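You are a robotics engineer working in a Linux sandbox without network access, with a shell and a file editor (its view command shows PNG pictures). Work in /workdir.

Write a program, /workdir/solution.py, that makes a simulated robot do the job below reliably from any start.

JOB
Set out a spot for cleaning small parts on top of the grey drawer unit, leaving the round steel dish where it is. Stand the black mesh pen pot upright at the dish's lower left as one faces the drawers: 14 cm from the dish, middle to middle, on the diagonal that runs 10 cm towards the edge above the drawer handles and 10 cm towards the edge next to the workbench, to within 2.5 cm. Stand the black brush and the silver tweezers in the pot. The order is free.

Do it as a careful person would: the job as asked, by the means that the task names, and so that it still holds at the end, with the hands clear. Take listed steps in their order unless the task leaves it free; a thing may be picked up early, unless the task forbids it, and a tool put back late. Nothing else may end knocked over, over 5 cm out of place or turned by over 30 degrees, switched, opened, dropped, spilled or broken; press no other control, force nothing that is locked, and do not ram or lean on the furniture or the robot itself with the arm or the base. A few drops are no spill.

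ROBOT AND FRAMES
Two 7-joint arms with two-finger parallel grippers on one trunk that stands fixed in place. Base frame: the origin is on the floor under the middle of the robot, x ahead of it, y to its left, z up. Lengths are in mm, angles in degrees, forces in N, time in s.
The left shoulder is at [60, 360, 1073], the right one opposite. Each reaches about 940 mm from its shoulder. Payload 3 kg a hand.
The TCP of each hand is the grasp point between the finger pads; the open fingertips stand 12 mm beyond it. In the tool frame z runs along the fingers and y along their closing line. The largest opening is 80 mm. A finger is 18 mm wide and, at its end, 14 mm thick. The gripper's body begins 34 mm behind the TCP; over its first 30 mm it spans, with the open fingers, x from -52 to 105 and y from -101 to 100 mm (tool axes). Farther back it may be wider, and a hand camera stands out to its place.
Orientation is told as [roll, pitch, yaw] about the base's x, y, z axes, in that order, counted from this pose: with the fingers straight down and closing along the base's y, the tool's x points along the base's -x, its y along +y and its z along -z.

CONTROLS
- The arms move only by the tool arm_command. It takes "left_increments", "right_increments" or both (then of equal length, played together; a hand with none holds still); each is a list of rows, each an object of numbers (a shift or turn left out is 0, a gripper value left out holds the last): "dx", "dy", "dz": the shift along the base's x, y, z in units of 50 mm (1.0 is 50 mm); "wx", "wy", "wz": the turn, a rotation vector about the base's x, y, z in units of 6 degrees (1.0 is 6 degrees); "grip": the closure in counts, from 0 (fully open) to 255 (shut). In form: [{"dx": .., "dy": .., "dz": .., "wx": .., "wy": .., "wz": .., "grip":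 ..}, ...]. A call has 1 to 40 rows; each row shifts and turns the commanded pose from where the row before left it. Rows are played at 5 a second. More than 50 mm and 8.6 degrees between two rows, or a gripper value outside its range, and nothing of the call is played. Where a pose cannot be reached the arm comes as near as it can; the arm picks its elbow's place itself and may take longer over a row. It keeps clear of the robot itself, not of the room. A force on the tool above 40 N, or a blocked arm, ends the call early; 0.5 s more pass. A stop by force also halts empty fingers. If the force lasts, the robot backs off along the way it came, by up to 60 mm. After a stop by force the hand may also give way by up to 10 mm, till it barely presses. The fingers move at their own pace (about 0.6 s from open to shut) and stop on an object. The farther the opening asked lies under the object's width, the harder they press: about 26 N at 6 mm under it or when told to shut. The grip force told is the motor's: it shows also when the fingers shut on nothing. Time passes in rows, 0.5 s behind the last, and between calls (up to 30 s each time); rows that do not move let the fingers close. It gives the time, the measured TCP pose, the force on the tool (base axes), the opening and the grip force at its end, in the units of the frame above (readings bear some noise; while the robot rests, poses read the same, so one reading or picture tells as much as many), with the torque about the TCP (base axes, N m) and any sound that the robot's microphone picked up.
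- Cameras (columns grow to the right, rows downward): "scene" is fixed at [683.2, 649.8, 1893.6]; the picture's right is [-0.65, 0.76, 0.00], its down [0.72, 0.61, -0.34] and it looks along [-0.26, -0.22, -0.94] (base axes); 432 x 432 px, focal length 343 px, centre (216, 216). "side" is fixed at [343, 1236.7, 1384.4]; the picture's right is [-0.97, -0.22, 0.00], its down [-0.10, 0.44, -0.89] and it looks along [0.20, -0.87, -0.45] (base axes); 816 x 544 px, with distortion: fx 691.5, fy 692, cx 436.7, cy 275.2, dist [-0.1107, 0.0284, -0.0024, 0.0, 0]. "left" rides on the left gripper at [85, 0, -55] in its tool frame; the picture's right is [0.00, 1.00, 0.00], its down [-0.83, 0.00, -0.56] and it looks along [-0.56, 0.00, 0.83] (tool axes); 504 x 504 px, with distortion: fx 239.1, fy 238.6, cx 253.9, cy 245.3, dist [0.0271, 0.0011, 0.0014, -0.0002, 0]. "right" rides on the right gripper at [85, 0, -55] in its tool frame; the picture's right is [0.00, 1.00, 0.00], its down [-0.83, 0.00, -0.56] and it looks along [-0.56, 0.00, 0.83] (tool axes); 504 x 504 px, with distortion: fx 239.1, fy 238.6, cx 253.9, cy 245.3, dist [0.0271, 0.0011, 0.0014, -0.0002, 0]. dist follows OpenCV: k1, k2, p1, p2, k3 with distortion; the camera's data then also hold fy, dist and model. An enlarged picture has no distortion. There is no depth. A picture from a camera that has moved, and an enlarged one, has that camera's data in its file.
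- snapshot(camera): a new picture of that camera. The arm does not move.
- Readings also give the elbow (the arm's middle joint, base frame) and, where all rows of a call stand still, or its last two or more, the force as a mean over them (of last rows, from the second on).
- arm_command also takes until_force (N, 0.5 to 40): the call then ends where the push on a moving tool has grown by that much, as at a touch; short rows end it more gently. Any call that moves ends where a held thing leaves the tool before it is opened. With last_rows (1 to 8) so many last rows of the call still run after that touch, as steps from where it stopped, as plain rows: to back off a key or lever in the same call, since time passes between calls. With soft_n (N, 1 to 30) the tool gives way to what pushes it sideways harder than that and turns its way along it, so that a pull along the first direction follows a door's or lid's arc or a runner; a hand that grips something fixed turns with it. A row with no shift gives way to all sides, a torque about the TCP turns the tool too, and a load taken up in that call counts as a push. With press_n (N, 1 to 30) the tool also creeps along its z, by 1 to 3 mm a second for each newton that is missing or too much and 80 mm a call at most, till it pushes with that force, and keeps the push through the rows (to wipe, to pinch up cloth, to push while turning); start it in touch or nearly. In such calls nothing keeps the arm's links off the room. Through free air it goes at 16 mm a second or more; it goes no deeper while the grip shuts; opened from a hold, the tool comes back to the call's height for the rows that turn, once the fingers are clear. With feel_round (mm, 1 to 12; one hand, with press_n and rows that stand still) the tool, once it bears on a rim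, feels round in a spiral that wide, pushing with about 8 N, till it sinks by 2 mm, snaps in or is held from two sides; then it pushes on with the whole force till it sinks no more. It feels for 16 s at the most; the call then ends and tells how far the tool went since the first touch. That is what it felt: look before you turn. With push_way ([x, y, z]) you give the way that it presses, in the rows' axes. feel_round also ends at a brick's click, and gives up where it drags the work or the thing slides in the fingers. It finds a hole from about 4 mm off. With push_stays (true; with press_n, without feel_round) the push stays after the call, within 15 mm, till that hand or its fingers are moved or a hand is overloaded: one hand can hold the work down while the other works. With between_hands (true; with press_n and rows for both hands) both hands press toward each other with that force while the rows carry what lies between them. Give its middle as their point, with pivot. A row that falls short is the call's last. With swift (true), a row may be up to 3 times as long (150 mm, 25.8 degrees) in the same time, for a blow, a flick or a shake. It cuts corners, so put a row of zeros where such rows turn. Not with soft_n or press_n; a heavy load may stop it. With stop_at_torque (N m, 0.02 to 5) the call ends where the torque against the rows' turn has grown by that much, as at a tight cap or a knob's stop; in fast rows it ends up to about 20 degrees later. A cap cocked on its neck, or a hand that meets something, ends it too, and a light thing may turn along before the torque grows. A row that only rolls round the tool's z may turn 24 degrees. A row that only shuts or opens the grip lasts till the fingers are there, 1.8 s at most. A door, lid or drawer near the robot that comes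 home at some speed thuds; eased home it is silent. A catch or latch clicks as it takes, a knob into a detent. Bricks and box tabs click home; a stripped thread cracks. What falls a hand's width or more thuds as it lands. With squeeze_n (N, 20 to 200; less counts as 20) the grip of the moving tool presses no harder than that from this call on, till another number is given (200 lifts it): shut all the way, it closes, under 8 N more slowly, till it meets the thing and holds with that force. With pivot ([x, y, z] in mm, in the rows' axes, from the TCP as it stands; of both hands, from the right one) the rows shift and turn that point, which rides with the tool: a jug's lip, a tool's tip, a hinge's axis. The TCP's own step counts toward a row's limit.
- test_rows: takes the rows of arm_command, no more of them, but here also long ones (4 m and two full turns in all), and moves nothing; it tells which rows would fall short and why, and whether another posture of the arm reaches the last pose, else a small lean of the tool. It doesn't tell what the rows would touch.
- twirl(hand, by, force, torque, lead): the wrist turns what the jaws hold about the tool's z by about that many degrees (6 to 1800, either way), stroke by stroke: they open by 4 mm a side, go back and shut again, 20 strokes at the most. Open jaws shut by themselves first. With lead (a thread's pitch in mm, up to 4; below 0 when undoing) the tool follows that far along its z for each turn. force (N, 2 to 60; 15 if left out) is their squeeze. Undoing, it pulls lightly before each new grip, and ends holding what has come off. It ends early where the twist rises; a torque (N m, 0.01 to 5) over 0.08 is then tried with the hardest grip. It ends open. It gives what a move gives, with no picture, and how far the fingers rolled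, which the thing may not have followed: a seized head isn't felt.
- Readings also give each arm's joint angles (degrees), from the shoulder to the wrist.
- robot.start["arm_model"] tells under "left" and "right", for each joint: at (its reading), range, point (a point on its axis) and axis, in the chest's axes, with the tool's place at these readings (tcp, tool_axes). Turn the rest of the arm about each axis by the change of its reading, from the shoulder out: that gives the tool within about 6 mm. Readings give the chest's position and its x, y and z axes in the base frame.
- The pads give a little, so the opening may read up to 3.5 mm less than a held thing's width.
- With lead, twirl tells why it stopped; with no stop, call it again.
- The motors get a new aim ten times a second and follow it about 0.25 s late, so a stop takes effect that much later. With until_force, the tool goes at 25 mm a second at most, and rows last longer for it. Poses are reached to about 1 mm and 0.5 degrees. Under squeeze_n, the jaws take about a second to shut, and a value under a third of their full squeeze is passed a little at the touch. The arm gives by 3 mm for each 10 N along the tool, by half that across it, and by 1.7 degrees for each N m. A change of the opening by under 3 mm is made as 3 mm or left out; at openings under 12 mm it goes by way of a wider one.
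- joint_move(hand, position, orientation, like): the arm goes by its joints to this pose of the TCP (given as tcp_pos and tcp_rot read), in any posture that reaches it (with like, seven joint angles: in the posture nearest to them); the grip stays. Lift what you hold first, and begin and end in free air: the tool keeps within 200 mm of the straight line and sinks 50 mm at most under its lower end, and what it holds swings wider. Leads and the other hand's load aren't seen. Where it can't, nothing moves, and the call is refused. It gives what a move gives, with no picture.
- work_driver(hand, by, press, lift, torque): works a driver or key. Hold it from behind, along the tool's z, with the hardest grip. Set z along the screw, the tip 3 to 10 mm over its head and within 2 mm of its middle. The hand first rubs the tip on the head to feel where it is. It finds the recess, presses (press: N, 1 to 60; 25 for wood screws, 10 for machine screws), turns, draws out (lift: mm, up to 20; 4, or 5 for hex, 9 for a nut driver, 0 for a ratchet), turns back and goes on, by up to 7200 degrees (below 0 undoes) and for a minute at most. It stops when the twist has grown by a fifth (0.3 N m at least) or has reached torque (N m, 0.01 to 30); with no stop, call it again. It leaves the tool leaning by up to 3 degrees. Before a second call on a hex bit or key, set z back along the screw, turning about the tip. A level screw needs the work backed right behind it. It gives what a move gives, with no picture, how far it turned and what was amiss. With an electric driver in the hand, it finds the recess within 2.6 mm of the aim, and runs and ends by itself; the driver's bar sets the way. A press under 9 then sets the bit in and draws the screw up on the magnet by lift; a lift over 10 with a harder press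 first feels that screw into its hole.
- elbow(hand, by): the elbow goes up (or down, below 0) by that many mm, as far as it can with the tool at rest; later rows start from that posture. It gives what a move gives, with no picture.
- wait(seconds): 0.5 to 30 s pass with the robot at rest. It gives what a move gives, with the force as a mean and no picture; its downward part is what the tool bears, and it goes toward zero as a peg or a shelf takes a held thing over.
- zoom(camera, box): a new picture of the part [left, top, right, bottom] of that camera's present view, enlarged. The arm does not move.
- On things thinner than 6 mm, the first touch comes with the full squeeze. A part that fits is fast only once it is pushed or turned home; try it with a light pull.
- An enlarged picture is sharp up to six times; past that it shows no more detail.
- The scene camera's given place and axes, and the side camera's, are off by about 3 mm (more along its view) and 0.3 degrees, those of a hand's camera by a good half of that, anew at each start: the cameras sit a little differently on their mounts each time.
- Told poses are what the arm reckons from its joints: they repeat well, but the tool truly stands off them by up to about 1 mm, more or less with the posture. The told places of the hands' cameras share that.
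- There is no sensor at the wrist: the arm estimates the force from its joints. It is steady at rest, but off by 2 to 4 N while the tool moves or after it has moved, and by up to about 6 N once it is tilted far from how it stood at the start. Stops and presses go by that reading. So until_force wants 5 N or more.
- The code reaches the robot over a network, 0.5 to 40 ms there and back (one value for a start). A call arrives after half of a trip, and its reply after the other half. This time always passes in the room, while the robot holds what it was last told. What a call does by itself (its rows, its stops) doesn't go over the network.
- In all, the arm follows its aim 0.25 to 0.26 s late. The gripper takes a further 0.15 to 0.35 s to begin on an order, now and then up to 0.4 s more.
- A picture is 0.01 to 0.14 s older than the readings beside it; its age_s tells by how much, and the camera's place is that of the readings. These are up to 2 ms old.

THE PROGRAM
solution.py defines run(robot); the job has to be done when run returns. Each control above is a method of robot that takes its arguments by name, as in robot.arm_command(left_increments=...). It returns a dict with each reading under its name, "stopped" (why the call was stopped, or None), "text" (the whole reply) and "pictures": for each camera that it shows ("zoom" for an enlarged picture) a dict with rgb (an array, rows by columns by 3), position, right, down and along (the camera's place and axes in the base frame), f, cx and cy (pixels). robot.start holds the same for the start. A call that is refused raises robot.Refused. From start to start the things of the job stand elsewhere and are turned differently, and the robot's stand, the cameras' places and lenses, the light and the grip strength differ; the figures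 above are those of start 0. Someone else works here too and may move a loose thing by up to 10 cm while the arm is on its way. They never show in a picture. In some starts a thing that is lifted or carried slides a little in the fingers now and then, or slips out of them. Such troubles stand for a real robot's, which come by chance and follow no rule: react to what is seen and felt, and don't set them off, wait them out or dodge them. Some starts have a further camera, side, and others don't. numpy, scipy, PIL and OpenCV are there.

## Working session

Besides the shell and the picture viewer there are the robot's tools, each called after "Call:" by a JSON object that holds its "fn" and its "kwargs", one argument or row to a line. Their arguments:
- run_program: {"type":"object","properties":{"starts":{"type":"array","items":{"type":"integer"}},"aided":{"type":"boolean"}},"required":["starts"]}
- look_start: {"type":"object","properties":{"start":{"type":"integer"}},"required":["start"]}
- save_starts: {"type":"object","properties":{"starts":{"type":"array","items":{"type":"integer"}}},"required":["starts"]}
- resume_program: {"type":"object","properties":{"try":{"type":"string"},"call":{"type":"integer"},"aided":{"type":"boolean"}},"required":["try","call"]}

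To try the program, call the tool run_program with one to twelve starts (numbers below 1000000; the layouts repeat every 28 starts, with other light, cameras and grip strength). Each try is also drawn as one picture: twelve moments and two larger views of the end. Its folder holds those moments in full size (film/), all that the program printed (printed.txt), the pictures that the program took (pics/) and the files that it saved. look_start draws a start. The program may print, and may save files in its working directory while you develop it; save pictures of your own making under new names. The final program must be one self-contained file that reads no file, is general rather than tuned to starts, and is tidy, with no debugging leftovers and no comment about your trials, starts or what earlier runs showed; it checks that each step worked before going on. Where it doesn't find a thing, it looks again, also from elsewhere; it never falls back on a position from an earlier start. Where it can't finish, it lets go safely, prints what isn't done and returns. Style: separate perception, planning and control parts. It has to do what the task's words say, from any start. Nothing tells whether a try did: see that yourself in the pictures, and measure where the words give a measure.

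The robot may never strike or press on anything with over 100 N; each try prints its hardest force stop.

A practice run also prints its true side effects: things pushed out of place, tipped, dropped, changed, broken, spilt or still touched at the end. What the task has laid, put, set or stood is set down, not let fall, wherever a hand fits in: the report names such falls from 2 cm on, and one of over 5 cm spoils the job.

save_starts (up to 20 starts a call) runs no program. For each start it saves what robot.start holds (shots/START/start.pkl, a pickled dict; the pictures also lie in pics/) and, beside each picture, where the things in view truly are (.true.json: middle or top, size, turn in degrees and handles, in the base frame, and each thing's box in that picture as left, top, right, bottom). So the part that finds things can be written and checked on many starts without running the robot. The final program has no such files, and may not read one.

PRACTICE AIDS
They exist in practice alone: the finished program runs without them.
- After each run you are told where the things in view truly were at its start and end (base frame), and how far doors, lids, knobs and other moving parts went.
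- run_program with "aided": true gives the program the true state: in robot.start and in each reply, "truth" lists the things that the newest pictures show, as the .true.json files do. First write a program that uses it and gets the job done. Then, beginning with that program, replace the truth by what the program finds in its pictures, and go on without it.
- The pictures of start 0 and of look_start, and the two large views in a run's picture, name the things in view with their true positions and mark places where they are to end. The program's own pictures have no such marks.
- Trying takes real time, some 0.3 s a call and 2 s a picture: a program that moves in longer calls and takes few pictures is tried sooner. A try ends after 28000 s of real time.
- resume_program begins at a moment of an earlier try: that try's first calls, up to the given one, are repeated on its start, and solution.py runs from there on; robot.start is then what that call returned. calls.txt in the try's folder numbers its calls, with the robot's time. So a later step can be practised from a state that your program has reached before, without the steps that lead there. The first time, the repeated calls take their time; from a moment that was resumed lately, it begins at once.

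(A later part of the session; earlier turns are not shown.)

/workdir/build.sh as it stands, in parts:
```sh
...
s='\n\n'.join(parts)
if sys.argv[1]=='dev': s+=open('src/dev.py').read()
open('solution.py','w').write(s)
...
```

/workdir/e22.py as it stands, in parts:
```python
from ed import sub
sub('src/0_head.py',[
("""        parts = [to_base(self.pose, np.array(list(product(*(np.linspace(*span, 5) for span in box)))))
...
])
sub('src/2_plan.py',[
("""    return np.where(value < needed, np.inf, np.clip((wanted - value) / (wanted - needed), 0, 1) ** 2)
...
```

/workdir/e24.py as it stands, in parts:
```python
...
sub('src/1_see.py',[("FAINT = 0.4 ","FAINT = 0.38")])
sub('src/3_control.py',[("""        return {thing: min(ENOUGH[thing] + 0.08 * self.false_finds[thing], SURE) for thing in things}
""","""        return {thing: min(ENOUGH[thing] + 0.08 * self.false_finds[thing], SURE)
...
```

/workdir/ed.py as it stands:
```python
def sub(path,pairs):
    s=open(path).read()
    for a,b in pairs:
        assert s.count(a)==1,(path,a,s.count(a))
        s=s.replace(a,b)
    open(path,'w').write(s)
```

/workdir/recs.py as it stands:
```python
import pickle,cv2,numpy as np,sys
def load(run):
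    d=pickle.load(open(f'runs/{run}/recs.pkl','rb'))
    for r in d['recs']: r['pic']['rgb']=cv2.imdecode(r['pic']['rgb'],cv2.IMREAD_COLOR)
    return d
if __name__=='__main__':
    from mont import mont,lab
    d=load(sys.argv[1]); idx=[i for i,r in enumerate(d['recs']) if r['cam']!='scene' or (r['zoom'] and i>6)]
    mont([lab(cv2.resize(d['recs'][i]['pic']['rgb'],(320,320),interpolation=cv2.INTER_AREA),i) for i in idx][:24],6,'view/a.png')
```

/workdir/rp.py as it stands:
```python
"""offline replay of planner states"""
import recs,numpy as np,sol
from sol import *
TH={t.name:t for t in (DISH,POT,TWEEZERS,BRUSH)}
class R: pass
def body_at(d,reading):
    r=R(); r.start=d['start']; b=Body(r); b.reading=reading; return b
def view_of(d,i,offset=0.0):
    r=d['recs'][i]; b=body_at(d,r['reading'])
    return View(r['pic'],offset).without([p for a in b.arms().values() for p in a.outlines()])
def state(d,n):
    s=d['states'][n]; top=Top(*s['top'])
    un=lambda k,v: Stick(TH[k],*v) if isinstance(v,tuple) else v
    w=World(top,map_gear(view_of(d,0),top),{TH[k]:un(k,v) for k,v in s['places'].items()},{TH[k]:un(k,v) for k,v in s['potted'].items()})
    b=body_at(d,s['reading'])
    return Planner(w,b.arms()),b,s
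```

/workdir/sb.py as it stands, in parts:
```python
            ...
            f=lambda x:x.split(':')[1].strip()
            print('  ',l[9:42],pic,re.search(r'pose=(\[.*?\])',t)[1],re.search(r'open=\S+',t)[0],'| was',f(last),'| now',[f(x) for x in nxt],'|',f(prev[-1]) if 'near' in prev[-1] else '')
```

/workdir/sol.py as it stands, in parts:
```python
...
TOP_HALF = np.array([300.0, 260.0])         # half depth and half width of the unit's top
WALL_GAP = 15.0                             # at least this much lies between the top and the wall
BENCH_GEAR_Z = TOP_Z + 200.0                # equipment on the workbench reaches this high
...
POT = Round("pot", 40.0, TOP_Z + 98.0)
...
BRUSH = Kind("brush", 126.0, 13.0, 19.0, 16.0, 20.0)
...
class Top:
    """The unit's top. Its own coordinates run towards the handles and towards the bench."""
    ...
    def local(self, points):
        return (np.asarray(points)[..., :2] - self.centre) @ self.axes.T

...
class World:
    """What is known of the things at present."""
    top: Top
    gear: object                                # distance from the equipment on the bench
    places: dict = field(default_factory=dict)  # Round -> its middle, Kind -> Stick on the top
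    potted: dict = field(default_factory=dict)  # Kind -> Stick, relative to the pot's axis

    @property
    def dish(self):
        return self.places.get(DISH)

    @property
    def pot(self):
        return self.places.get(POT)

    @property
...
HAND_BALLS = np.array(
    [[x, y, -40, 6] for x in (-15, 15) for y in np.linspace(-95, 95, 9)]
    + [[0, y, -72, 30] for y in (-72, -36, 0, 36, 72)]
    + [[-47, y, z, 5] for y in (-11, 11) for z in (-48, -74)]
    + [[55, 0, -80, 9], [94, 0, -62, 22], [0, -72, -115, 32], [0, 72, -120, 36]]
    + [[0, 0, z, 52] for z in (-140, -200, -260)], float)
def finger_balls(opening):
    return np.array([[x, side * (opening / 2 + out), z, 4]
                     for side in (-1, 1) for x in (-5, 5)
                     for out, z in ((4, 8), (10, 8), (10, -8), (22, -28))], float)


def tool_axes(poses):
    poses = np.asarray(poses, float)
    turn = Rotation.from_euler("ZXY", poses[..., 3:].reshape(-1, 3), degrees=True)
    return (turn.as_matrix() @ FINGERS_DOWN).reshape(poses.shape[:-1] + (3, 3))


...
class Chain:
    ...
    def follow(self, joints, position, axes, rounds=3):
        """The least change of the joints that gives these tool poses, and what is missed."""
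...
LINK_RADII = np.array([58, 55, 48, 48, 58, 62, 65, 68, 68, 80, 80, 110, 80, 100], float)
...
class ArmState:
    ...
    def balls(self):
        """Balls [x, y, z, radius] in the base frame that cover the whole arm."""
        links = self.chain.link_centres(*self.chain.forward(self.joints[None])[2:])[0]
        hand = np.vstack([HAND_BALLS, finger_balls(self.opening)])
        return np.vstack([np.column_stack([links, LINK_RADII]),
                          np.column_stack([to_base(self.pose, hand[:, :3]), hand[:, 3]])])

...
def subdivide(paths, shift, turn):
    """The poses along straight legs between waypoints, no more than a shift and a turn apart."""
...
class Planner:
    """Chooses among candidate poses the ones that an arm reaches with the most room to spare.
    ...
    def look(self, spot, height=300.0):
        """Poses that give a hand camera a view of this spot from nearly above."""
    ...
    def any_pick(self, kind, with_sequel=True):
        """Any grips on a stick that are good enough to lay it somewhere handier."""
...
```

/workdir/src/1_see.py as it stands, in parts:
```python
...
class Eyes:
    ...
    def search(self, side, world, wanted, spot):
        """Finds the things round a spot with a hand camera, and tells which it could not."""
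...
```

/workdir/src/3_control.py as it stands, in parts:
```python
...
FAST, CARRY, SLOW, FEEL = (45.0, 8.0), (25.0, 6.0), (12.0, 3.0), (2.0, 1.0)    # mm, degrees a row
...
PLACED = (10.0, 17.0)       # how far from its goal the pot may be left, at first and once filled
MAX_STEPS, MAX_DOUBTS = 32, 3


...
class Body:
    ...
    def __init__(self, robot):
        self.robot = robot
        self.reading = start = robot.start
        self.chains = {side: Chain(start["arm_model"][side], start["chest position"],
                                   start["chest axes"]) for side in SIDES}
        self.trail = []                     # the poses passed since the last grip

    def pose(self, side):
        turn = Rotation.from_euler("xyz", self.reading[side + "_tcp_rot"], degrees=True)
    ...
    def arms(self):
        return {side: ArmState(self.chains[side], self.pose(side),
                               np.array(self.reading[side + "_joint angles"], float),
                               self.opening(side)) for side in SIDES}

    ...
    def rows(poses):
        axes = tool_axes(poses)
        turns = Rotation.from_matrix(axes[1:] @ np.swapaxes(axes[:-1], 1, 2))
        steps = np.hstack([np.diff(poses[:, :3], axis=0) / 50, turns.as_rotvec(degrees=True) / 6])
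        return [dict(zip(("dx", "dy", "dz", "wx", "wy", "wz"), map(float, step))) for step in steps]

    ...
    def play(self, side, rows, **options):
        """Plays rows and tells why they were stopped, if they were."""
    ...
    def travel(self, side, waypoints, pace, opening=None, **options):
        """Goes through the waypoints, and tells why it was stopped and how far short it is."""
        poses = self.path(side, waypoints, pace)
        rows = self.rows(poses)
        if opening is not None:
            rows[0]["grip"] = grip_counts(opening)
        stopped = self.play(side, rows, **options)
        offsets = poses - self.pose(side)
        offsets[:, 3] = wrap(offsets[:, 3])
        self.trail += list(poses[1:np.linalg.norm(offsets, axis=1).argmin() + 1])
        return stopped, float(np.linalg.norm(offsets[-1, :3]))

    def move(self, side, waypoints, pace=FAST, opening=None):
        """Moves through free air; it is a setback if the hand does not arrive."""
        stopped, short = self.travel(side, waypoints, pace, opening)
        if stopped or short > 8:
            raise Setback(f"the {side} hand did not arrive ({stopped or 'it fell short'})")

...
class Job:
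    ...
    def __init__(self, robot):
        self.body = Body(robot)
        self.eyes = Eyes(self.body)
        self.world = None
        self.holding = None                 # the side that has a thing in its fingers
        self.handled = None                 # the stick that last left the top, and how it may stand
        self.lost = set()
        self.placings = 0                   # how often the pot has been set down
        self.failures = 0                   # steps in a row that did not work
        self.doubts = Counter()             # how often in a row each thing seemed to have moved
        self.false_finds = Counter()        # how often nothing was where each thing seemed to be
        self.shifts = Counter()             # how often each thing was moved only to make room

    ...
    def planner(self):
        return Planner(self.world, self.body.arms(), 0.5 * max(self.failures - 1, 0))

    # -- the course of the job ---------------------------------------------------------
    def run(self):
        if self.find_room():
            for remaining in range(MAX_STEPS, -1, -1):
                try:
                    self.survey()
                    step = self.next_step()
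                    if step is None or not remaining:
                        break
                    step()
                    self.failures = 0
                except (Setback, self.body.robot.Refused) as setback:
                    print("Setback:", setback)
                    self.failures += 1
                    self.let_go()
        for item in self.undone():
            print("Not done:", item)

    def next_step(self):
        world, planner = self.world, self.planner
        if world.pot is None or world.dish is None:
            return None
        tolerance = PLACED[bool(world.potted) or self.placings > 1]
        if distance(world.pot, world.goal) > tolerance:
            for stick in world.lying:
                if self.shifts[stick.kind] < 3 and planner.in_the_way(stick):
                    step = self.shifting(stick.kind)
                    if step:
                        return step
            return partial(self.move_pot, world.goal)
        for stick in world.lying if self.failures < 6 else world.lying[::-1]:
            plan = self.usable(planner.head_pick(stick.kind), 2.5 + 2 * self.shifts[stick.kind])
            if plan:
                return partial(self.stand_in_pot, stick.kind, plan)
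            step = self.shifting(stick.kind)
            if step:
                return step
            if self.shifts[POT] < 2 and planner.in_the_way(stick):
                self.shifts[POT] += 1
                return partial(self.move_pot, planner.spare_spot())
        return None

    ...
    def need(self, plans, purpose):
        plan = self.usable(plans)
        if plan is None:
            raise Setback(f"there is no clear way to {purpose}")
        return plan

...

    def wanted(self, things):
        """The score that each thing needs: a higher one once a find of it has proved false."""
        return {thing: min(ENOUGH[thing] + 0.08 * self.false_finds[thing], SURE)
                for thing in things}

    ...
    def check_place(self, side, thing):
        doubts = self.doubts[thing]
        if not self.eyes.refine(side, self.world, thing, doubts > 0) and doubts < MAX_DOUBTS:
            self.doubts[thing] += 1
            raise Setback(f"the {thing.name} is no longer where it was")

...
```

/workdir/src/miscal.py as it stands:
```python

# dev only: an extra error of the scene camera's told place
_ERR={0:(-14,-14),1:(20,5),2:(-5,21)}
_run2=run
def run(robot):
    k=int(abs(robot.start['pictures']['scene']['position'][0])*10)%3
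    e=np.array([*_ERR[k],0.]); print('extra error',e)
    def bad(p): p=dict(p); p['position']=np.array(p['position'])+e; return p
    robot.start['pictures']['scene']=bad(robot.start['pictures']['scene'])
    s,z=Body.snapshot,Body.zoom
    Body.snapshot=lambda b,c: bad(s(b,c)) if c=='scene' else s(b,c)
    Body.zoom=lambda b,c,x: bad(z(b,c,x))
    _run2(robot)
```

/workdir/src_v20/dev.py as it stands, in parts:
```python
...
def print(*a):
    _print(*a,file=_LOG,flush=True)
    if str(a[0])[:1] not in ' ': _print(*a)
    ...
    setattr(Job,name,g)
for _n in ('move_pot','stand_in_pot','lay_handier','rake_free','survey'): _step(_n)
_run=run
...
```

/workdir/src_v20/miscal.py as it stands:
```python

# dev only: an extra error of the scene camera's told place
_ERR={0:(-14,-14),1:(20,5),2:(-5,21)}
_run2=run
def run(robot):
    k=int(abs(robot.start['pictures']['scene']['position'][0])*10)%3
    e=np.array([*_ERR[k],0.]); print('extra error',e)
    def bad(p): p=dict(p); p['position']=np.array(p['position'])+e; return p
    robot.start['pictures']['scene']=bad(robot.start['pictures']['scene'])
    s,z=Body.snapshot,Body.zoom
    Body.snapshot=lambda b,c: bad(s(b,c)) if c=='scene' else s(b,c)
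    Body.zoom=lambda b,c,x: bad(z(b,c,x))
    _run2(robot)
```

Call:
{"fn": "run_program", "kwargs": {
  "starts": [90,91,85,44]
}}

```text
start 90: the program ran to its end; ended at 346 s after 282 calls; force stops 35, the hardest at 54 N; side effects: none; picture: runs/022_start90/film.png
truly, at the start (base frame, mm): pen pot middle [492.0, -112.0, 849.0], turned 75.0 degrees; top of the drawer unit top [693.0, -141.0, 800.0], turned 135.0 degrees; antistatic brush middle [836.0, -316.0, 809.0], turned -98.0 degrees; tweezers middle [592.0, 143.0, 803.0], turned -10.0 degrees; extractor key middle [728.0, 321.0, 828.0], slid to -0.0 (shut 0.0, open 2.0); extractor fan middle [795.0, 337.0, 896.0], turned to -0.0 degrees (shut 0.0, open 360.0); steel parts dish middle [692.0, -187.0, 815.0], turned 135.0 degrees; fume extractor middle [792.0, 339.0, 890.0], turned -135.0 degrees
truly, at the end (base frame, mm): pen pot middle [492.0, -112.0, 849.0], turned 75.0 degrees; top of the drawer unit top [693.0, -141.0, 800.0], turned 135.0 degrees; antistatic brush middle [836.0, -316.0, 809.0], turned -98.0 degrees; tweezers middle [592.0, 143.0, 803.0], turned -10.0 degrees; sponge middle [530.0, 530.0, 816.0]
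truly, parts that move: extractor key slides from 0 (shut) to 2 (open) mm: -0 at the start, -0 to -0 on the way, -0 at the end; extractor fan turns from 0 (shut) to 360 (open) degrees: -0 at the start, -0 to -0 on the way, -0 at the end; top drawer slides from 0 (shut) to 475 (open) mm: 0 at the start, 0 to 0 on the way, 0 at the end
on the tool passed its limit at 48 N (the readings are from after the stop); the commanded pose is now the measured one)
Setback: the right hand did not arrive (stopped in row 16 (right hand): the force on the tool passed its limit at 40 N (the readings are from after the stop); the commanded pose is now the measured one)
Setback: the right hand did not arrive (stopped in row 14 (right hand): the force on the tool passed its limit at 44 N (the readings are from after the stop); the commanded pose is now the measured one)
Setback: the right hand did not arrive (stopped in row 17 (right hand): the force on the tool passed its limit at 45 N (the readings are from after the stop); the commanded pose is now the measured one)
Setback: the right hand did not arrive (stopped in row 17 (right hand): the force on the tool passed its limit at 40 N (the readings are from after the stop); the commanded pose is now the measured one)
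Setback: the right hand did not arrive (stopped in row 13 (right hand): the force on the tool passed its limit at 40 N (the readings are from after the stop); the commanded pose is now the measured one)
Setback: the right hand did not arrive (stopped in row 16 (right hand): the force on the tool passed its limit at 42 N (the readings are from after the stop); the commanded pose is now the measured one)
Setback: the right hand did not arrive (stopped in row 14 (right hand): the force on the tool passed its limit at 43 N (the readings are from after the stop); the commanded pose is now the measured one)
Setback: the right hand did not arrive (stopped in row 14 (right hand): the force on the tool passed its limit at 40 N (the readings are from after the stop); the commanded pose is now the measured one)
Setback: the right hand did not arrive (stopped in row 13 (right hand): the force on the tool passed its limit at 40 N (the readings are from after the stop); the commanded pose is now the measured one)
Setback: the right hand did not arrive (stopped in row 17 (right hand): the force on the tool passed its limit at 40 N (the readings are from after the stop); the commanded pose is now the measured one)
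Setback: the right hand did not arrive (stopped in row 17 (right hand): the force on the tool passed its limit at 40 N (the readings are from after the stop); the commanded pose is now the measured one)
Not done: the pot is 212 mm from its place
Not done: the tweezers could not be stood in the pot
Not done: the brush could not be stood in the pot

start 91: the program ran to its end; ended at 192 s after 143 calls; force stops 0; side effects: none; picture: runs/022_start91/film.png
truly, at the start (base frame, mm): pen pot middle [409.0, -105.0, 849.0], turned -124.0 degrees; top of the drawer unit top [622.0, -141.0, 800.0], turned 135.0 degrees; antistatic brush middle [653.0, 68.0, 809.0], turned -130.0 degrees; tweezers middle [457.0, 51.0, 803.0], turned 63.0 degrees; extractor fan middle [724.0, 337.0, 896.0], turned to -0.0 degrees (shut 0.0, open 360.0); fume extractor middle [721.0, 339.0, 890.0], turned -135.0 degrees; extractor key middle [658.0, 321.0, 828.0], slid to -0.0 (shut 0.0, open 2.0); steel parts dish middle [551.0, -200.0, 815.0], turned 135.0 degrees
truly, at the end (base frame, mm): pen pot middle [549.0, -60.0, 849.0], turned -120.0 degrees; top of the drawer unit top [622.0, -141.0, 800.0], turned 135.0 degrees; antistatic brush middle [544.0, -52.0, 863.0], turned -146.0 degrees; tweezers middle [537.0, -67.0, 859.0], turned 30.0 degrees; sponge middle [460.0, 530.0, 816.0]; alcohol pad tin middle [541.0, 470.0, 809.0], turned -135.0 degrees
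truly, parts that move: extractor fan turns from 0 (shut) to 360 (open) degrees: -0 at the start, -0 to -0 on the way, -0 at the end; extractor key slides from 0 (shut) to 2 (open) mm: -0 at the start, -0 to -0 on the way, -0 at the end; top drawer slides from 0 (shut) to 475 (open) mm: 0 at the start, 0 to 0 on the way, 0 at the end; second drawer slides from 0 (shut) to 475 (open) mm: 0 at the start, 0 to 0 on the way, 0 at the end; third drawer slides from 0 (shut) to 475 (open) mm: 0 at the start, 0 to 0 on the way, 0 at the end
extra error [-5. 21.  0.]
Setback: the pot is no longer where it was

start 85: the program ran to its end; ended at 161 s after 124 calls; force stops 0; side effects: none; picture: runs/022_start85/film.png
truly, at the start (base frame, mm): pen pot middle [540.0, 28.0, 849.0], turned 24.0 degrees; top of the drawer unit top [728.0, -106.0, 800.0], turned 135.0 degrees; antistatic brush middle [878.0, 19.0, 809.0], turned 154.0 degrees; tweezers middle [501.0, -192.0, 803.0], turned -45.0 degrees; extractor fan middle [830.0, 372.0, 896.0], turned to -0.0 degrees (shut 0.0, open 360.0); fume extractor middle [827.0, 375.0, 890.0], turned -135.0 degrees; extractor key middle [764.0, 356.0, 828.0], slid to -0.0 (shut 0.0, open 2.0); steel parts dish middle [684.0, -86.0, 815.0], turned 135.0 degrees; alcohol pad tin middle [647.0, 506.0, 809.0], turned -135.0 degrees
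truly, at the end (base frame, mm): pen pot middle [687.0, 57.0, 849.0], turned 22.0 degrees; top of the drawer unit top [728.0, -106.0, 800.0], turned 135.0 degrees; antistatic brush middle [675.0, 67.0, 864.0], turned 46.0 degrees; tweezers middle [694.0, 70.0, 860.0], turned -126.0 degrees
truly, parts that move: extractor fan turns from 0 (shut) to 360 (open) degrees: -0 at the start, -0 to -0 on the way, -0 at the end; extractor key slides from 0 (shut) to 2 (open) mm: -0 at the start, -0 to -0 on the way, -0 at the end; top drawer slides from 0 (shut) to 475 (open) mm: 0 at the start, 0 to 0 on the way, 0 at the end; second drawer slides from 0 (shut) to 475 (open) mm: 0 at the start, 0 to 0 on the way, 0 at the end; third drawer slides from 0 (shut) to 475 (open) mm: 0 at the start, 0 to 0 on the way, 0 at the end; temperature dial turns from 0 (shut) to 250 (open) degrees: 0 at the start, 0 to 0 on the way, 0 at the end
extra error [-14. -14.   0.]
Setback: the pot is no longer where it was

start 44: the program ran to its end; ended at 150 s after 116 calls; force stops 0; side effects: none; picture: runs/022_start44/film.png
truly, at the start (base frame, mm): pen pot middle [394.0, -42.0, 849.0], turned -65.0 degrees; top of the drawer unit top [622.0, -141.0, 800.0], turned 135.0 degrees; antistatic brush middle [771.0, -192.0, 809.0], turned -23.0 degrees; tweezers middle [329.0, -147.0, 803.0], turned -48.0 degrees; extractor fan middle [724.0, 337.0, 896.0], turned to -0.0 degrees (shut 0.0, open 360.0); steel parts dish middle [637.0, -262.0, 815.0], turned 135.0 degrees; extractor key middle [658.0, 321.0, 828.0], slid to -0.0 (shut 0.0, open 2.0); fume extractor middle [721.0, 339.0, 890.0], turned -135.0 degrees
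truly, at the end (base frame, mm): pen pot middle [637.0, -124.0, 849.0], turned -63.0 degrees; top of the drawer unit top [622.0, -141.0, 800.0], turned 135.0 degrees; antistatic brush middle [632.0, -124.0, 862.0], turned -80.0 degrees; tweezers middle [644.0, -112.0, 859.0], turned -105.0 degrees; sponge middle [460.0, 530.0, 816.0]; alcohol pad tin middle [541.0, 470.0, 809.0], turned -135.0 degrees
truly, parts that move: extractor fan turns from 0 (shut) to 360 (open) degrees: -0 at the start, -0 to -0 on the way, -0 at the end; extractor key slides from 0 (shut) to 2 (open) mm: -0 at the start, -0 to -0 on the way, -0 at the end; top drawer slides from 0 (shut) to 475 (open) mm: 0 at the start, 0 to 0 on the way, 0 at the end; second drawer slides from 0 (shut) to 475 (open) mm: 0 at the start, 0 to 0 on the way, 0 at the end; third drawer slides from 0 (shut) to 475 (open) mm: 0 at the start, 0 to 0 on the way, 0 at the end
extra error [-14. -14.   0.]
```

```bash
cd /workdir && grep -v 'pic#' runs/022_start90/log.txt | grep -vE "s=0\.[0-4]" | cut -c1-250 | head -42; grep -n "def room_distance" -A6 sol.py
```

```text
extra error [20.  5.  0.]
   top: c=[707.3, -149.2] h=135.2 s=0.71
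 plans S0 4 [('l', 0.14), ('l', 0.19), ('l', 0.62), ('l', 0.67)] -> ([0], None) cpu 1.6
 t=4.0 l n=10  pose=[329.7, 380.0, 1179.6, 0.0, 0.2, -0.1] q=[9, -54, -8, 147, -7, 87, 4] F=[-0.5, -1.5, -1.1] open=80.1  
 plans S1 4 [('r', 0.1), ('r', 0.17), ('r', 0.58), ('r', 0.65)] -> ([0], None) cpu 1.6
 t=5.9 r n=7  pose=[329.6, -380.4, 1180.0, -0.0, 0.0, -0.1] q=[-1, -54, -2, 147, -2, 87, -2] F=[1.1, 0.1, 0.9] open=80.1  
   top: c=[706.1, -148.5] h=135.2 s=0.72
 STEP survey []
   dish near [706.0, -148.0] r400: [707.3, -198.1] s=0.86
   dish near [707.0, -198.0] r30: [707.3, -198.1] s=0.84
   pot near [706.0, -148.0] r400: [505.4, -122.2] s=0.83
   pot near [505.0, -122.0] r30: [505.4, -122.2] s=0.85
   brush near [848.0, -289.0] r135: c=[851.4, -323.8] h=82.5 s=0.89
   brush near [851.0, -324.0] r30: c=[851.4, -323.3] h=82.5 s=0.86
   tweezers near [564.0, -7.0] r135: c=[628.6, 130.9] h=170.7 s=0.56
   tweezers near [629.0, 131.0] r30: c=[608.7, 134.2] h=-9.5 s=0.78
 plans S2 2 [('r', 6.27), ('r', 7.07)] -> ([0], Pinch(along=np.float64(112.0), pitch=-15.0, flipped=True, opening=36.0, tilt=0.0)) cpu 10.7
 STEP lay_handier ['brush', '']
 t=19.0 r n=18  pose=[851.4, -274.7, 1015.3, 81.5, -0.4, -14.5] q=[4, 54, -2, 46, 16, 78, -82] F=[0.1, 1.4, 1.3] open=36.4 STOP stopped in row 16 (right hand): the force on the tool passed its limit at 40 N (the readings are from after the stop) 
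Setback: the right hand did not arrive (stopped in row 16 (right hand): the force on the tool passed its limit at 40 N (the readings are from after the stop); the commanded pose is now the measured one)
 STEP survey []
 plans S3 8 [('r', 1.72), ('r', 2.22), ('r', 20.53), ('r', 20.76)] -> ([0], None) cpu 10.7
 t=22.8 r n=16  pose=[329.0, -380.0, 1179.1, 0.2, 0.5, -0.3] q=[-1, -54, -3, 147, -2, 86, -2] F=[0.5, 0.3, 0.5] open=36.4  
   dish near [707.0, -198.0] r30: [707.3, -198.1] s=0.84
   pot near [505.0, -122.0] r30: [505.4, -122.2] s=0.85
   mouth change 0
   brush near [851.0, -323.0] r30: c=[851.4, -323.4] h=82.4 s=0.86
   tweezers near [609.0, 134.0] r30: c=[608.0, 134.3] h=-9.5 s=0.78
 plans S4 2 [('r', 6.28), ('r', 7.08)] -> ([0], Pinch(along=np.float64(112.0), pitch=-15.0, flipped=True, opening=36.0, tilt=0.0)) cpu 13.5
 STEP lay_handier ['brush', '']
 t=29.6 r n=18  pose=[859.5, -266.9, 1043.3, 80.4, -6.9, -13.4] q=[6, 50, -3, 50, 15, 71, -81] F=[-6.5, 1.9, 13.3] open=36.4 STOP stopped in row 17 (right hand): the force on the tool passed its limit at 47 N (the readings are from after the stop) 
Setback: the right hand did not arrive (stopped in row 17 (right hand): the force on the tool passed its limit at 47 N (the readings are from after the stop); the commanded pose is now the measured one)
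 STEP survey []
 plans S5 8 [('r', 1.33), ('r', 1.84), ('r', 20.88), ('r', 21.13)] -> ([0], None) cpu 13.6
 t=33.6 r n=16  pose=[326.3, -385.2, 1147.0, -0.4, 6.3, -1.2] q=[-2, -56, -6, 153, 2, 82, -5] F=[0.8, 0.7, -0.9] open=36.4  
   dish near [707.0, -198.0] r30: [707.3, -198.1] s=0.83
   pot near [505.0, -122.0] r30: [505.4, -122.2] s=0.85
   mouth change 0
   brush near [851.0, -323.0] r30: c=[851.4, -323.3] h=82.4 s=0.86
   tweezers near [608.0, 134.0] r30: c=[607.9, 134.3] h=-9.5 s=0.77
 plans S6 2 [('r', 6.36), ('r', 7.12)] -> ([0], Pinch(along=np.float64(112.0), pitch=-15.0, flipped=True, opening=36.0, tilt=0.0)) cpu 16.1
 STEP lay_handier ['brush', '']
916:def room_distance(world, points):
917-    """Distance of points from the wall behind the unit and the equipment on the bench."""
918-    local = world.top.local(points)
919-    gear = column_distance(world.gear(local), points[..., 2] - BENCH_GEAR_Z)
920-    return np.minimum(local[..., 0] + TOP_HALF[0] + WALL_GAP, gear)
921-
922-
```

View /workdir/runs/022_start90/film.png

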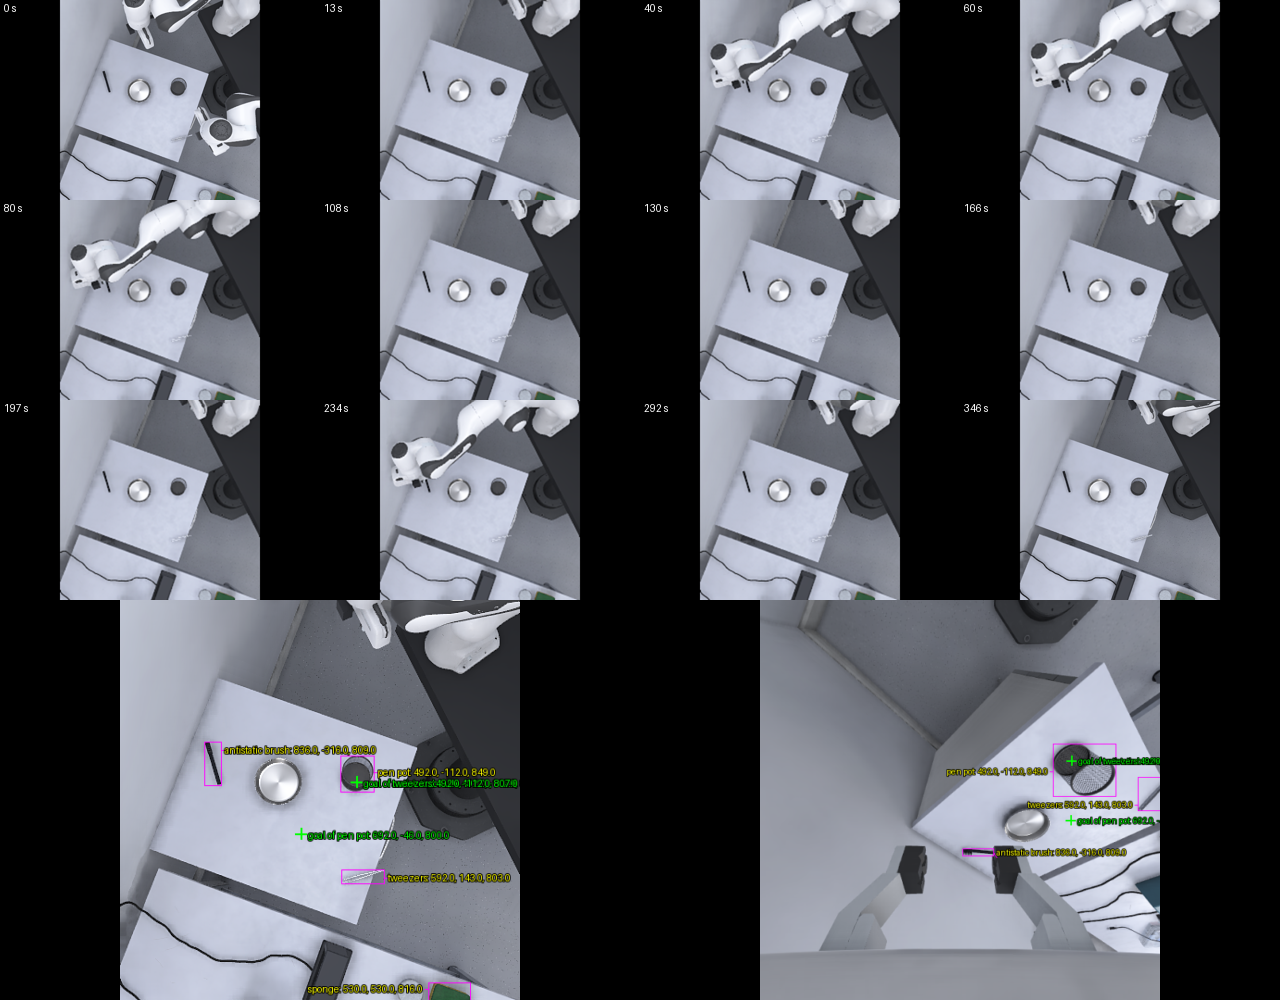

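```bash
cd /workdir && cat > wallchk.py <<'E'
import re,numpy as np,recs
from rp import *
d=recs.load('022_start90')
pl,b,s=state(d,2)
true=Top(np.array([693.,-141]),135.)
ch=b.chains['right']
for l in open('runs/022_start90/log.txt'):
    if 'STOP' in l and ' r ' in l:
        pose=np.array(eval(re.search(r'pose=(\[.*?\])',l)[1])); q=np.array(eval(re.search(r'q=(\[.*?\])',l)[1]),float)
        a=ArmState(ch,pose,q,36.); B=a.balls()
        g=true.local(B[:,:3])[:,0]+300-B[:,3]
        n=len(LINK_RADII)
        print(pose,re.search(r'F=(\[.*?\])',l)[1],'link',g[:n].argmin(),round(g[:n].min()),'hand',np.vstack([HAND_BALLS,finger_balls(36.)])[g[n:].argmin()],round(g[n:].min()))
p=pl.any_pick(BRUSH)[0]
path=subdivide(np.vstack([pl.arms['right'].pose,p.route,p.work]),15,5)
q=pl.arms['right'].joints[None]
for pose in path:
    q,miss,c=ch.follow(q,pose[None,:3],tool_axes(pose[None]))
    B=ArmState(ch,pose,q[0],36.).balls(); g=true.local(B[:,:3])[:,0]+300-B[:,3]; n=len(LINK_RADII)
    if g.min()<30: print(np.round(pose),'link',g[:n].argmin(),round(g[:n].min()),'hand',g[n:].argmin(),round(g[n:].min()))
E
python wallchk.py | awk 'NR<=14 || NR>35'
```

```text
[ 8.5140e+02 -2.7470e+02  1.0153e+03  8.1500e+01 -4.0000e-01 -1.4500e+01] [0.1, 1.4, 1.3] link 0 70 hand [   0.  -72. -115.   32.] -13
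[ 859.5 -266.9 1043.3   80.4   -6.9  -13.4] [-6.5, 1.9, 13.3] link 0 89 hand [   0.  -72. -115.   32.] -2
[ 8.5270e+02 -2.7320e+02  1.0123e+03  8.1600e+01 -4.0000e-01 -1.4400e+01] [0.1, 1.6, 1.5] link 0 70 hand [   0.  -72. -115.   32.] -13
[ 854.5 -270.8 1018.6   80.7   -3.2  -13.4] [0.7, 2.1, 2.9] link 0 74 hand [   0.  -72. -115.   32.] -7
[ 8.5210e+02 -2.7540e+02  1.0143e+03  8.1200e+01 -9.0000e-01 -1.4400e+01] [0.1, 2.2, 1.0] link 0 68 hand [   0.  -72. -115.   32.] -13
[ 8.5190e+02 -2.7420e+02  1.0122e+03  8.1700e+01 -1.0000e-01 -1.4600e+01] [1.0, 0.3, 0.1] link 0 68 hand [   0.  -72. -115.   32.] -13
[ 857.2 -271.6 1012.7   82.4   -1.4  -14.1] [-0.6, 1.8, 0.3] link 0 66 hand [   0.  -72. -115.   32.] -12
[ 851.8 -273.5 1019.1   81.7   -1.2  -14.6] [0.3, 2.0, 1.0] link 0 71 hand [   0.  -72. -115.   32.] -11
[ 8.5330e+02 -2.7530e+02  1.0172e+03  8.1400e+01 -1.0000e+00 -1.4500e+01] [0.6, 1.7, -0.5] link 0 72 hand [   0.  -72. -115.   32.] -14
[ 852.  -273.5 1016.    81.5   -1.2  -14.2] [-0.4, 2.3, 0.8] link 0 75 hand [   0.  -72. -115.   32.] -11
[ 852.8 -274.6 1014.1   81.3   -1.1  -14.2] [-0.4, 0.7, 0.9] link 0 75 hand [   0.  -72. -115.   32.] -12
[ 8.534e+02 -2.725e+02  1.019e+03  8.160e+01 -1.000e+00 -1.470e+01] [-1.3, 1.6, 1.5] link 0 70 hand [   0.  -72. -115.   32.] -12
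[ 850.3 -273.1 1020.2   80.9   -2.3  -13.9] [-0.6, 0.4, 3.3] link 0 73 hand [   0.  -72. -115.   32.] -7
[ 8.5030e+02 -2.7520e+02  1.0185e+03  8.0800e+01 -8.0000e-01 -1.4500e+01] [0.3, 1.8, 1.7] link 0 68 hand [   0.  -72. -115.   32.] -12
[ 777. -291. 1036.   70.    0.  -13.] link 0 125 hand 29 27
[ 790. -288. 1032.   72.    0.  -13.] link 0 115 hand 29 19
[ 804. -286. 1027.   74.    0.  -13.] link 0 105 hand 29 12
[ 817. -283. 1023.   76.    0.  -14.] link 0 94 hand 29 4
[ 831. -280. 1019.   78.    0.  -14.] link 0 83 hand 29 -4
[ 844. -277. 1014.   80.    0.  -15.] link 0 72 hand 29 -11
[ 858. -275. 1010.   82.    0.  -15.] link 0 61 hand 29 -18
[ 858. -275.  995.   82.    0.  -15.] link 0 61 hand 29 -18
[ 858. -275.  980.   82.    0.  -15.] link 0 62 hand 29 -18
[ 858. -275.  965.   82.    0.  -15.] link 0 62 hand 29 -18
[ 858. -275.  950.   82.    0.  -15.] link 0 63 hand 29 -18
[ 858. -275.  935.   82.    0.  -15.] link 0 63 hand 29 -18
[ 858. -275.  921.   82.    0.  -15.] link 0 64 hand 29 -18
[ 858. -275.  906.   82.    0.  -15.] link 0 64 hand 29 -18
[ 858. -275.  891.   82.    0.  -15.] link 0 65 hand 29 -18
[ 858. -275.  891.   82.    0.  -15.] link 0 65 hand 29 -18
[ 858. -275.  876.   82.    0.  -15.] link 0 65 hand 29 -18
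[ 858. -275.  861.   82.    0.  -15.] link 0 65 hand 29 -18
[ 858. -275.  846.   82.    0.  -15.] link 0 65 hand 29 -18
[ 858. -275.  831.   82.    0.  -15.] link 0 66 hand 29 -18
[ 858. -275.  816.   82.    0.  -15.] link 0 66 hand 29 -18
```

```bash
cd /workdir && cat > e25.py <<'E'
from ed import sub
sub('src/0_head.py',[
("WALL_GAP = 15.0 ","WALL_GAP = 12.0 "),
("""    potted: dict = field(default_factory=dict)  # Kind -> Stick, relative to the pot's axis
""","""    potted: dict = field(default_factory=dict)  # Kind -> Stick, relative to the pot's axis
    margin: float = 0.0                         # further room to be left to the wall and the gear
"""),
])
sub('src/2_plan.py',[
("TOP_HALF[0] + WALL_GAP, gear)\n","TOP_HALF[0] + WALL_GAP, gear) - world.margin\n"),
])
sub('src/3_control.py',[
("MAX_STEPS, MAX_DOUBTS = 32, 3\n","MAX_STEPS, MAX_DOUBTS, MAX_BUMPS = 32, 3, 4\n"),
("""        self.trail = []                     # the poses passed since the last grip
""","""        self.trail = []                     # the poses passed since the last grip
        self.bumps = 0                      # how often a hand has met something in free air
"""),
("""        \"\"\"Goes through the waypoints, and tells why it was stopped and how far short it is.\"\"\"
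""","""        \"\"\"Goes through the waypoints, and tells why it was stopped and how far short it is.

        From a bump it draws back a little, along the way that it came.
        \"\"\"
"""),
("""        self.trail += list(poses[1:np.linalg.norm(offsets, axis=1).argmin() + 1])
""","""        passed = poses[:np.linalg.norm(offsets, axis=1).argmin() + 1]
        if stopped and not options and "left the tool" not in stopped:
            self.bumps += 1
            back = passed[::-1][:4]
            self.play(side, self.rows(self.path(side, back[len(back) > 1:], CARRY)))
            passed = passed[:-3]
        self.trail += list(passed[1:])
"""),
("""        return Planner(self.world, self.body.arms(), 0.5 * max(self.failures - 1, 0))
""","""        self.world.margin = 8.0 * self.body.bumps
        return Planner(self.world, self.body.arms(), 0.5 * max(self.failures - 1, 0))
"""),
("if step is None or not remaining:","if step is None or not remaining or self.body.bumps >= MAX_BUMPS:"),
("""        tolerance = PLACED[""","""        if not self.eyes.aligned and self.alignments < 2:
            return self.align_cameras
        tolerance = PLACED["""),
("""        self.placings = 0   ""","""        self.alignments = 0                 # how often lining up the cameras has been tried
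        self.placings = 0   """),
("""    def wanted(self, things):
""","""    def align_cameras(self):
        \"\"\"Looks at the pot with a hand camera, which shows the scene camera's error.\"\"\"
        self.alignments += 1
        plan = self.need(self.planner.look(self.world.pot), "look at the pot")
        self.body.move(plan.side, plan.route)
        self.check_place(plan.side, POT)

    def wanted(self, things):
"""),
])
sub('src/dev.py',[("'rake_free','survey')","'rake_free','survey','align_cameras')")])
E
python e25.py && ./build.sh dev && python unused.py; awk 'length>100{print FILENAME": "FNR": "$0}' sol.py; sed -n 1,60p cover.py
```

```text
unused def __add__
"""plan-level simulation of the job with a far or awkward brush"""
import sys,multiprocessing as mp,time
from rp import *
import importlib
RUNS=['012_start47','012_start57','012_start44','012_start56','012_start67','012_start42']
D={r:recs.load(r) for r in RUNS}
def sim(seed):
    rng=np.random.default_rng(seed); d=D[RUNS[seed%len(RUNS)]]
    p,b,s=state(d,len(d['states'])-1)
    n0=next(i for i,s in enumerate(d['states']) if len(s['places'])==4)
    w=state(d,n0)[0].world; b=state(d,n0)[1]
    lo,hi=float(sys.argv[2]),float(sys.argv[3])
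    for _ in range(20000):
        st=Stick.lying(BRUSH,w.top.base(rng.uniform(-1,1,2)*TOP_HALF),rng.uniform(0,360))
        far=min(distance(st.centre,a.chain.shoulder) for a in b.arms().values())
        if lo<far<hi and w.top.inset(st.points()).min()>12 and w.top.local(st.centre)[0]>-225 and things_distance(w,st.points(),(BRUSH,)).min()>45: break
    else: return seed,'none',0,''
    w.places[BRUSH]=st
    j=Job.__new__(Job); j.body=b; b.reaches=lambda *a:True; j.world=w; j.failures=0; j.shifts=Counter(); seq=[]
    for k in range(14):
        step=j.next_step()
        if step is None: break
        name=step.func.__name__; P=j.planner
        if name=='move_pot':
            if not P.pot_pick(step.args[0]): seq.append('NOPOT'); break
            w.places[POT]=step.args[0]; seq.append('pot'); continue
        kind,plan=step.args; A=P.after(plan); load=stick_load(plan.work[-1],w.places[kind]); tag=kind.name[0]
        if name=='stand_in_pot':
            q=A.insertions(plan.side,kind,load)[0]; w.potted[kind]=settled(kind,q.work[-1],load,w.pot); del w.places[kind]; seq.append('IN'+tag)
        elif name=='lay_handier':
            q=A.lay_down(plan.side,kind,load)[0]; e=to_base(q.work[-1],load[[0,-1],:3]); w.places[kind]=Stick.lying(kind,e.mean(0),bearing(e[1]-e[0])); j.shifts[kind]+=1; seq.append(f'lay{tag}(t{plan.choice.tilt:.0f},{plan.cost:.1f})')
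        else:
            q=A.rake(plan.side,kind,plan.choice)[0]; seq.append(f'rake{tag}({distance(q.choice.centre,w.places[kind].centre):.0f})'); w.places[kind]=q.choice; j.shifts[kind]+=1
    return seed,'OK' if not j.undone() else 'FAIL',round(far),f"{w.top.local(st.centre).round()} h{wrap(st.heading-w.top.heading):.0f} "+' '.join(seq)
if __name__=='__main__':
    a,b_=map(int,sys.argv[1].split(':'))
    with mp.Pool() as pool: R=pool.map(sim,range(a,b_),chunksize=1)
    for r in R:
        if r[1]=='FAIL' or '-v' in sys.argv: print(*r)
    print(Counter(r[1] for r in R),'tilt',sum('(t-' in r[3] or '(t1' in r[3] or '(t2' in r[3] for r in R),'rake',sum('rake' in r[3] for r in R))
```

```bash
cd /workdir && cat > e26.py <<'E'
from ed import sub
sub('src/3_control.py',[
("""        passed = poses[:np.linalg.norm(offsets, axis=1).argmin() + 1]
        if stopped and not options and "left the tool" not in stopped:
            self.bumps += 1
            back = passed[::-1][:4]
            self.play(side, self.rows(self.path(side, back[len(back) > 1:], CARRY)))
            passed = passed[:-3]
        self.trail += list(passed[1:])
""","""        passed = np.linalg.norm(offsets, axis=1).argmin()
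        if stopped and not options and "left the tool" not in stopped:
            self.bumps += 1
            way_back = poses[:max(passed, 1)][::-1][:3]
            self.play(side, self.rows(self.path(side, way_back, CARRY)))
            passed = max(passed - 3, 0)
        self.trail += list(poses[1:passed + 1])
"""),
("""        self.world.margin = 8.0 * self.body.bumps
        return Planner(self.world, self.body.arms(), 0.5 * max(self.failures - 1, 0))
""","""        world = replace(self.world, margin=8.0 * self.body.bumps)
        return Planner(world, self.body.arms(), 0.5 * max(self.failures - 1, 0))
"""),
])
sub('cover.py',[("j.failures=0;","j.failures=0; j.placings=0; j.alignments=2; j.eyes=R(); j.eyes.aligned=True;")])
E
python e26.py && sed -i 's/ as pool: R=pool.map/ as pool: RR=pool.map/; s/for r in R:/for r in RR:/; s/for r in R)/for r in RR)/g' cover.py && ./build.sh dev && cat src/miscal.py >> solution.py && (timeout 560 python cover.py 0:48 700 860 | tail -12)
```

```text
39 FAIL 703 [-217.   -2.] h169 pot layt(t0,0.7) INt layb(t0,0.4) layb(t0,0.2) layb(t0,0.2) layb(t0,0.2) layb(t0,0.2) layb(t0,0.2)
Counter({'OK': 47, 'FAIL': 1}) tilt 4 rake 2
```

Call:
{"fn": "run_program", "kwargs": {
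  "starts": [90,62,47,28]
}}

```text
start 90: the program ran to its end; ended at 159 s after 130 calls; force stops 0; side effects: none; picture: runs/023_start90/film.png
truly, at the start (base frame, mm): pen pot middle [492.0, -112.0, 849.0], turned 75.0 degrees; top of the drawer unit top [693.0, -141.0, 800.0], turned 135.0 degrees; antistatic brush middle [836.0, -316.0, 809.0], turned -98.0 degrees; tweezers middle [592.0, 143.0, 803.0], turned -10.0 degrees; extractor key middle [728.0, 321.0, 828.0], slid to -0.0 (shut 0.0, open 2.0); extractor fan middle [795.0, 337.0, 896.0], turned to -0.0 degrees (shut 0.0, open 360.0); steel parts dish middle [692.0, -187.0, 815.0], turned 135.0 degrees; fume extractor middle [792.0, 339.0, 890.0], turned -135.0 degrees
truly, at the end (base frame, mm): pen pot middle [695.0, -48.0, 849.0], turned 79.0 degrees; top of the drawer unit top [693.0, -141.0, 800.0], turned 135.0 degrees; antistatic brush middle [700.0, -62.0, 865.0], turned 4.0 degrees; tweezers middle [697.0, -50.0, 855.0], turned 175.0 degrees; sponge middle [530.0, 530.0, 816.0]
truly, parts that move: extractor key slides from 0 (shut) to 2 (open) mm: -0 at the start, -0 to -0 on the way, -0 at the end; extractor fan turns from 0 (shut) to 360 (open) degrees: -0 at the start, -0 to -0 on the way, -0 at the end; top drawer slides from 0 (shut) to 475 (open) mm: 0 at the start, 0 to 0 on the way, 0 at the end; second drawer slides from 0 (shut) to 475 (open) mm: 0 at the start, 0 to 0 on the way, 0 at the end; third drawer slides from 0 (shut) to 475 (open) mm: 0 at the start, 0 to 0 on the way, 0 at the end
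extra error [20.  5.  0.]

start 62: the program ran to its end; ended at 277 s after 211 calls; force stops 0; side effects: dish was pushed out of place; dish was to be left alone; picture: runs/023_start62/film.png
truly, at the start (base frame, mm): pen pot middle [492.0, -112.0, 849.0], turned 75.0 degrees; top of the drawer unit top [693.0, -141.0, 800.0], turned 135.0 degrees; antistatic brush middle [836.0, -316.0, 809.0], turned -98.0 degrees; tweezers middle [592.0, 143.0, 803.0], turned -10.0 degrees; fume extractor middle [792.0, 339.0, 890.0], turned -135.0 degrees; extractor key middle [728.0, 321.0, 828.0], slid to -0.0 (shut 0.0, open 2.0); steel parts dish middle [692.0, -187.0, 815.0], turned 135.0 degrees
truly, at the end (base frame, mm): pen pot middle [565.0, 80.0, 849.0], turned 78.0 degrees; top of the drawer unit top [693.0, -141.0, 800.0], turned 135.0 degrees; antistatic brush middle [563.0, 78.0, 861.0], turned 4.0 degrees; tweezers middle [587.0, -110.0, 804.0], turned -72.0 degrees; sponge middle [530.0, 530.0, 816.0]
truly, parts that move: extractor key slides from 0 (shut) to 2 (open) mm: -0 at the start, -0 to -0 on the way, -0 at the end; top drawer slides from 0 (shut) to 475 (open) mm: 0 at the start, 0 to 0 on the way, 0 at the end; second drawer slides from 0 (shut) to 475 (open) mm: 0 at the start, 0 to 0 on the way, 0 at the end; third drawer slides from 0 (shut) to 475 (open) mm: 0 at the start, 0 to 0 on the way, 0 at the end; extractor fan turns from 0 (shut) to 360 (open) degrees: -0 at the start, -0 to -0 on the way, -0 at the end; temperature dial turns from 0 (shut) to 250 (open) degrees: 0 at the start, 0 to 0 on the way, 0 at the end
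extra error [-5. 21.  0.]
Setback: the tweezers is no longer where it was
Setback: the left hand did not arrive (stopped in row 22 (left hand): the held thing left the tool; the commanded pose is now the measured one)
Not done: the tweezers could not be stood in the pot

start 47: the program ran to its end; ended at 163 s after 137 calls; force stops 0; side effects: none; picture: runs/023_start47/film.png
truly, at the start (base frame, mm): pen pot middle [346.0, -78.0, 849.0], turned -143.0 degrees; top of the drawer unit top [658.0, -106.0, 800.0], turned 135.0 degrees; antistatic brush middle [852.0, -100.0, 809.0], turned -53.0 degrees; tweezers middle [441.0, -33.0, 803.0], turned -28.0 degrees; steel parts dish middle [677.0, -92.0, 815.0], turned 135.0 degrees; extractor fan middle [759.0, 372.0, 896.0], turned to -0.0 degrees (shut 0.0, open 360.0); extractor key middle [693.0, 356.0, 828.0], slid to -0.0 (shut 0.0, open 2.0); fume extractor middle [757.0, 375.0, 890.0], turned -135.0 degrees
truly, at the end (base frame, mm): pen pot middle [683.0, 49.0, 849.0], turned -145.0 degrees; top of the drawer unit top [658.0, -106.0, 800.0], turned 135.0 degrees; antistatic brush middle [684.0, 44.0, 862.0], turned 8.0 degrees; tweezers middle [690.0, 61.0, 859.0], turned -121.0 degrees; sponge middle [495.0, 566.0, 816.0]
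truly, parts that move: extractor fan turns from 0 (shut) to 360 (open) degrees: -0 at the start, -0 to -0 on the way, -0 at the end; extractor key slides from 0 (shut) to 2 (open) mm: -0 at the start, -0 to -0 on the way, -0 at the end; top drawer slides from 0 (shut) to 475 (open) mm: 0 at the start, 0 to 0 on the way, 0 at the end; second drawer slides from 0 (shut) to 475 (open) mm: 0 at the start, 0 to 0 on the way, 0 at the end; third drawer slides from 0 (shut) to 475 (open) mm: 0 at the start, 0 to 0 on the way, 0 at the end
extra error [-14. -14.   0.]
Setback: the pot is no longer where it was

start 28: the program ran to its end; ended at 147 s after 136 calls; force stops 0; side effects: none; picture: runs/023_start28/film.png
truly, at the start (base frame, mm): pen pot middle [346.0, 257.0, 849.0], turned 73.0 degrees; top of the drawer unit top [540.0, 440.0, 800.0], turned 180.0 degrees; antistatic brush middle [625.0, 664.0, 809.0], turned -28.0 degrees; tweezers middle [375.0, 520.0, 803.0], turned 117.0 degrees; steel parts dish middle [525.0, 277.0, 815.0], turned 180.0 degrees
truly, at the end (base frame, mm): pen pot middle [428.0, 373.0, 849.0], turned 79.0 degrees; top of the drawer unit top [540.0, 440.0, 800.0], turned 180.0 degrees; antistatic brush middle [441.0, 362.0, 866.0], turned -111.0 degrees; tweezers middle [424.0, 371.0, 855.0], turned 86.0 degrees; steel parts dish middle [525.0, 277.0, 815.0], turned 180.0 degrees
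truly, parts that move: top drawer slides from 0 (shut) to 475 (open) mm: 0 at the start, 0 to 0 on the way, 0 at the end; second drawer slides from 0 (shut) to 475 (open) mm: 0 at the start, 0 to 0 on the way, 0 at the end; third drawer slides from 0 (shut) to 475 (open) mm: 0 at the start, 0 to 0 on the way, 0 at the end; extractor key slides from 0 (shut) to 2 (open) mm: -0 at the start, -0 to -0 on the way, -0 at the end; extractor fan turns from 0 (shut) to 360 (open) degrees: -0 at the start, -0 to -0 on the way, -0 at the end
extra error [20.  5.  0.]
Setback: the pot is no longer where it was
```

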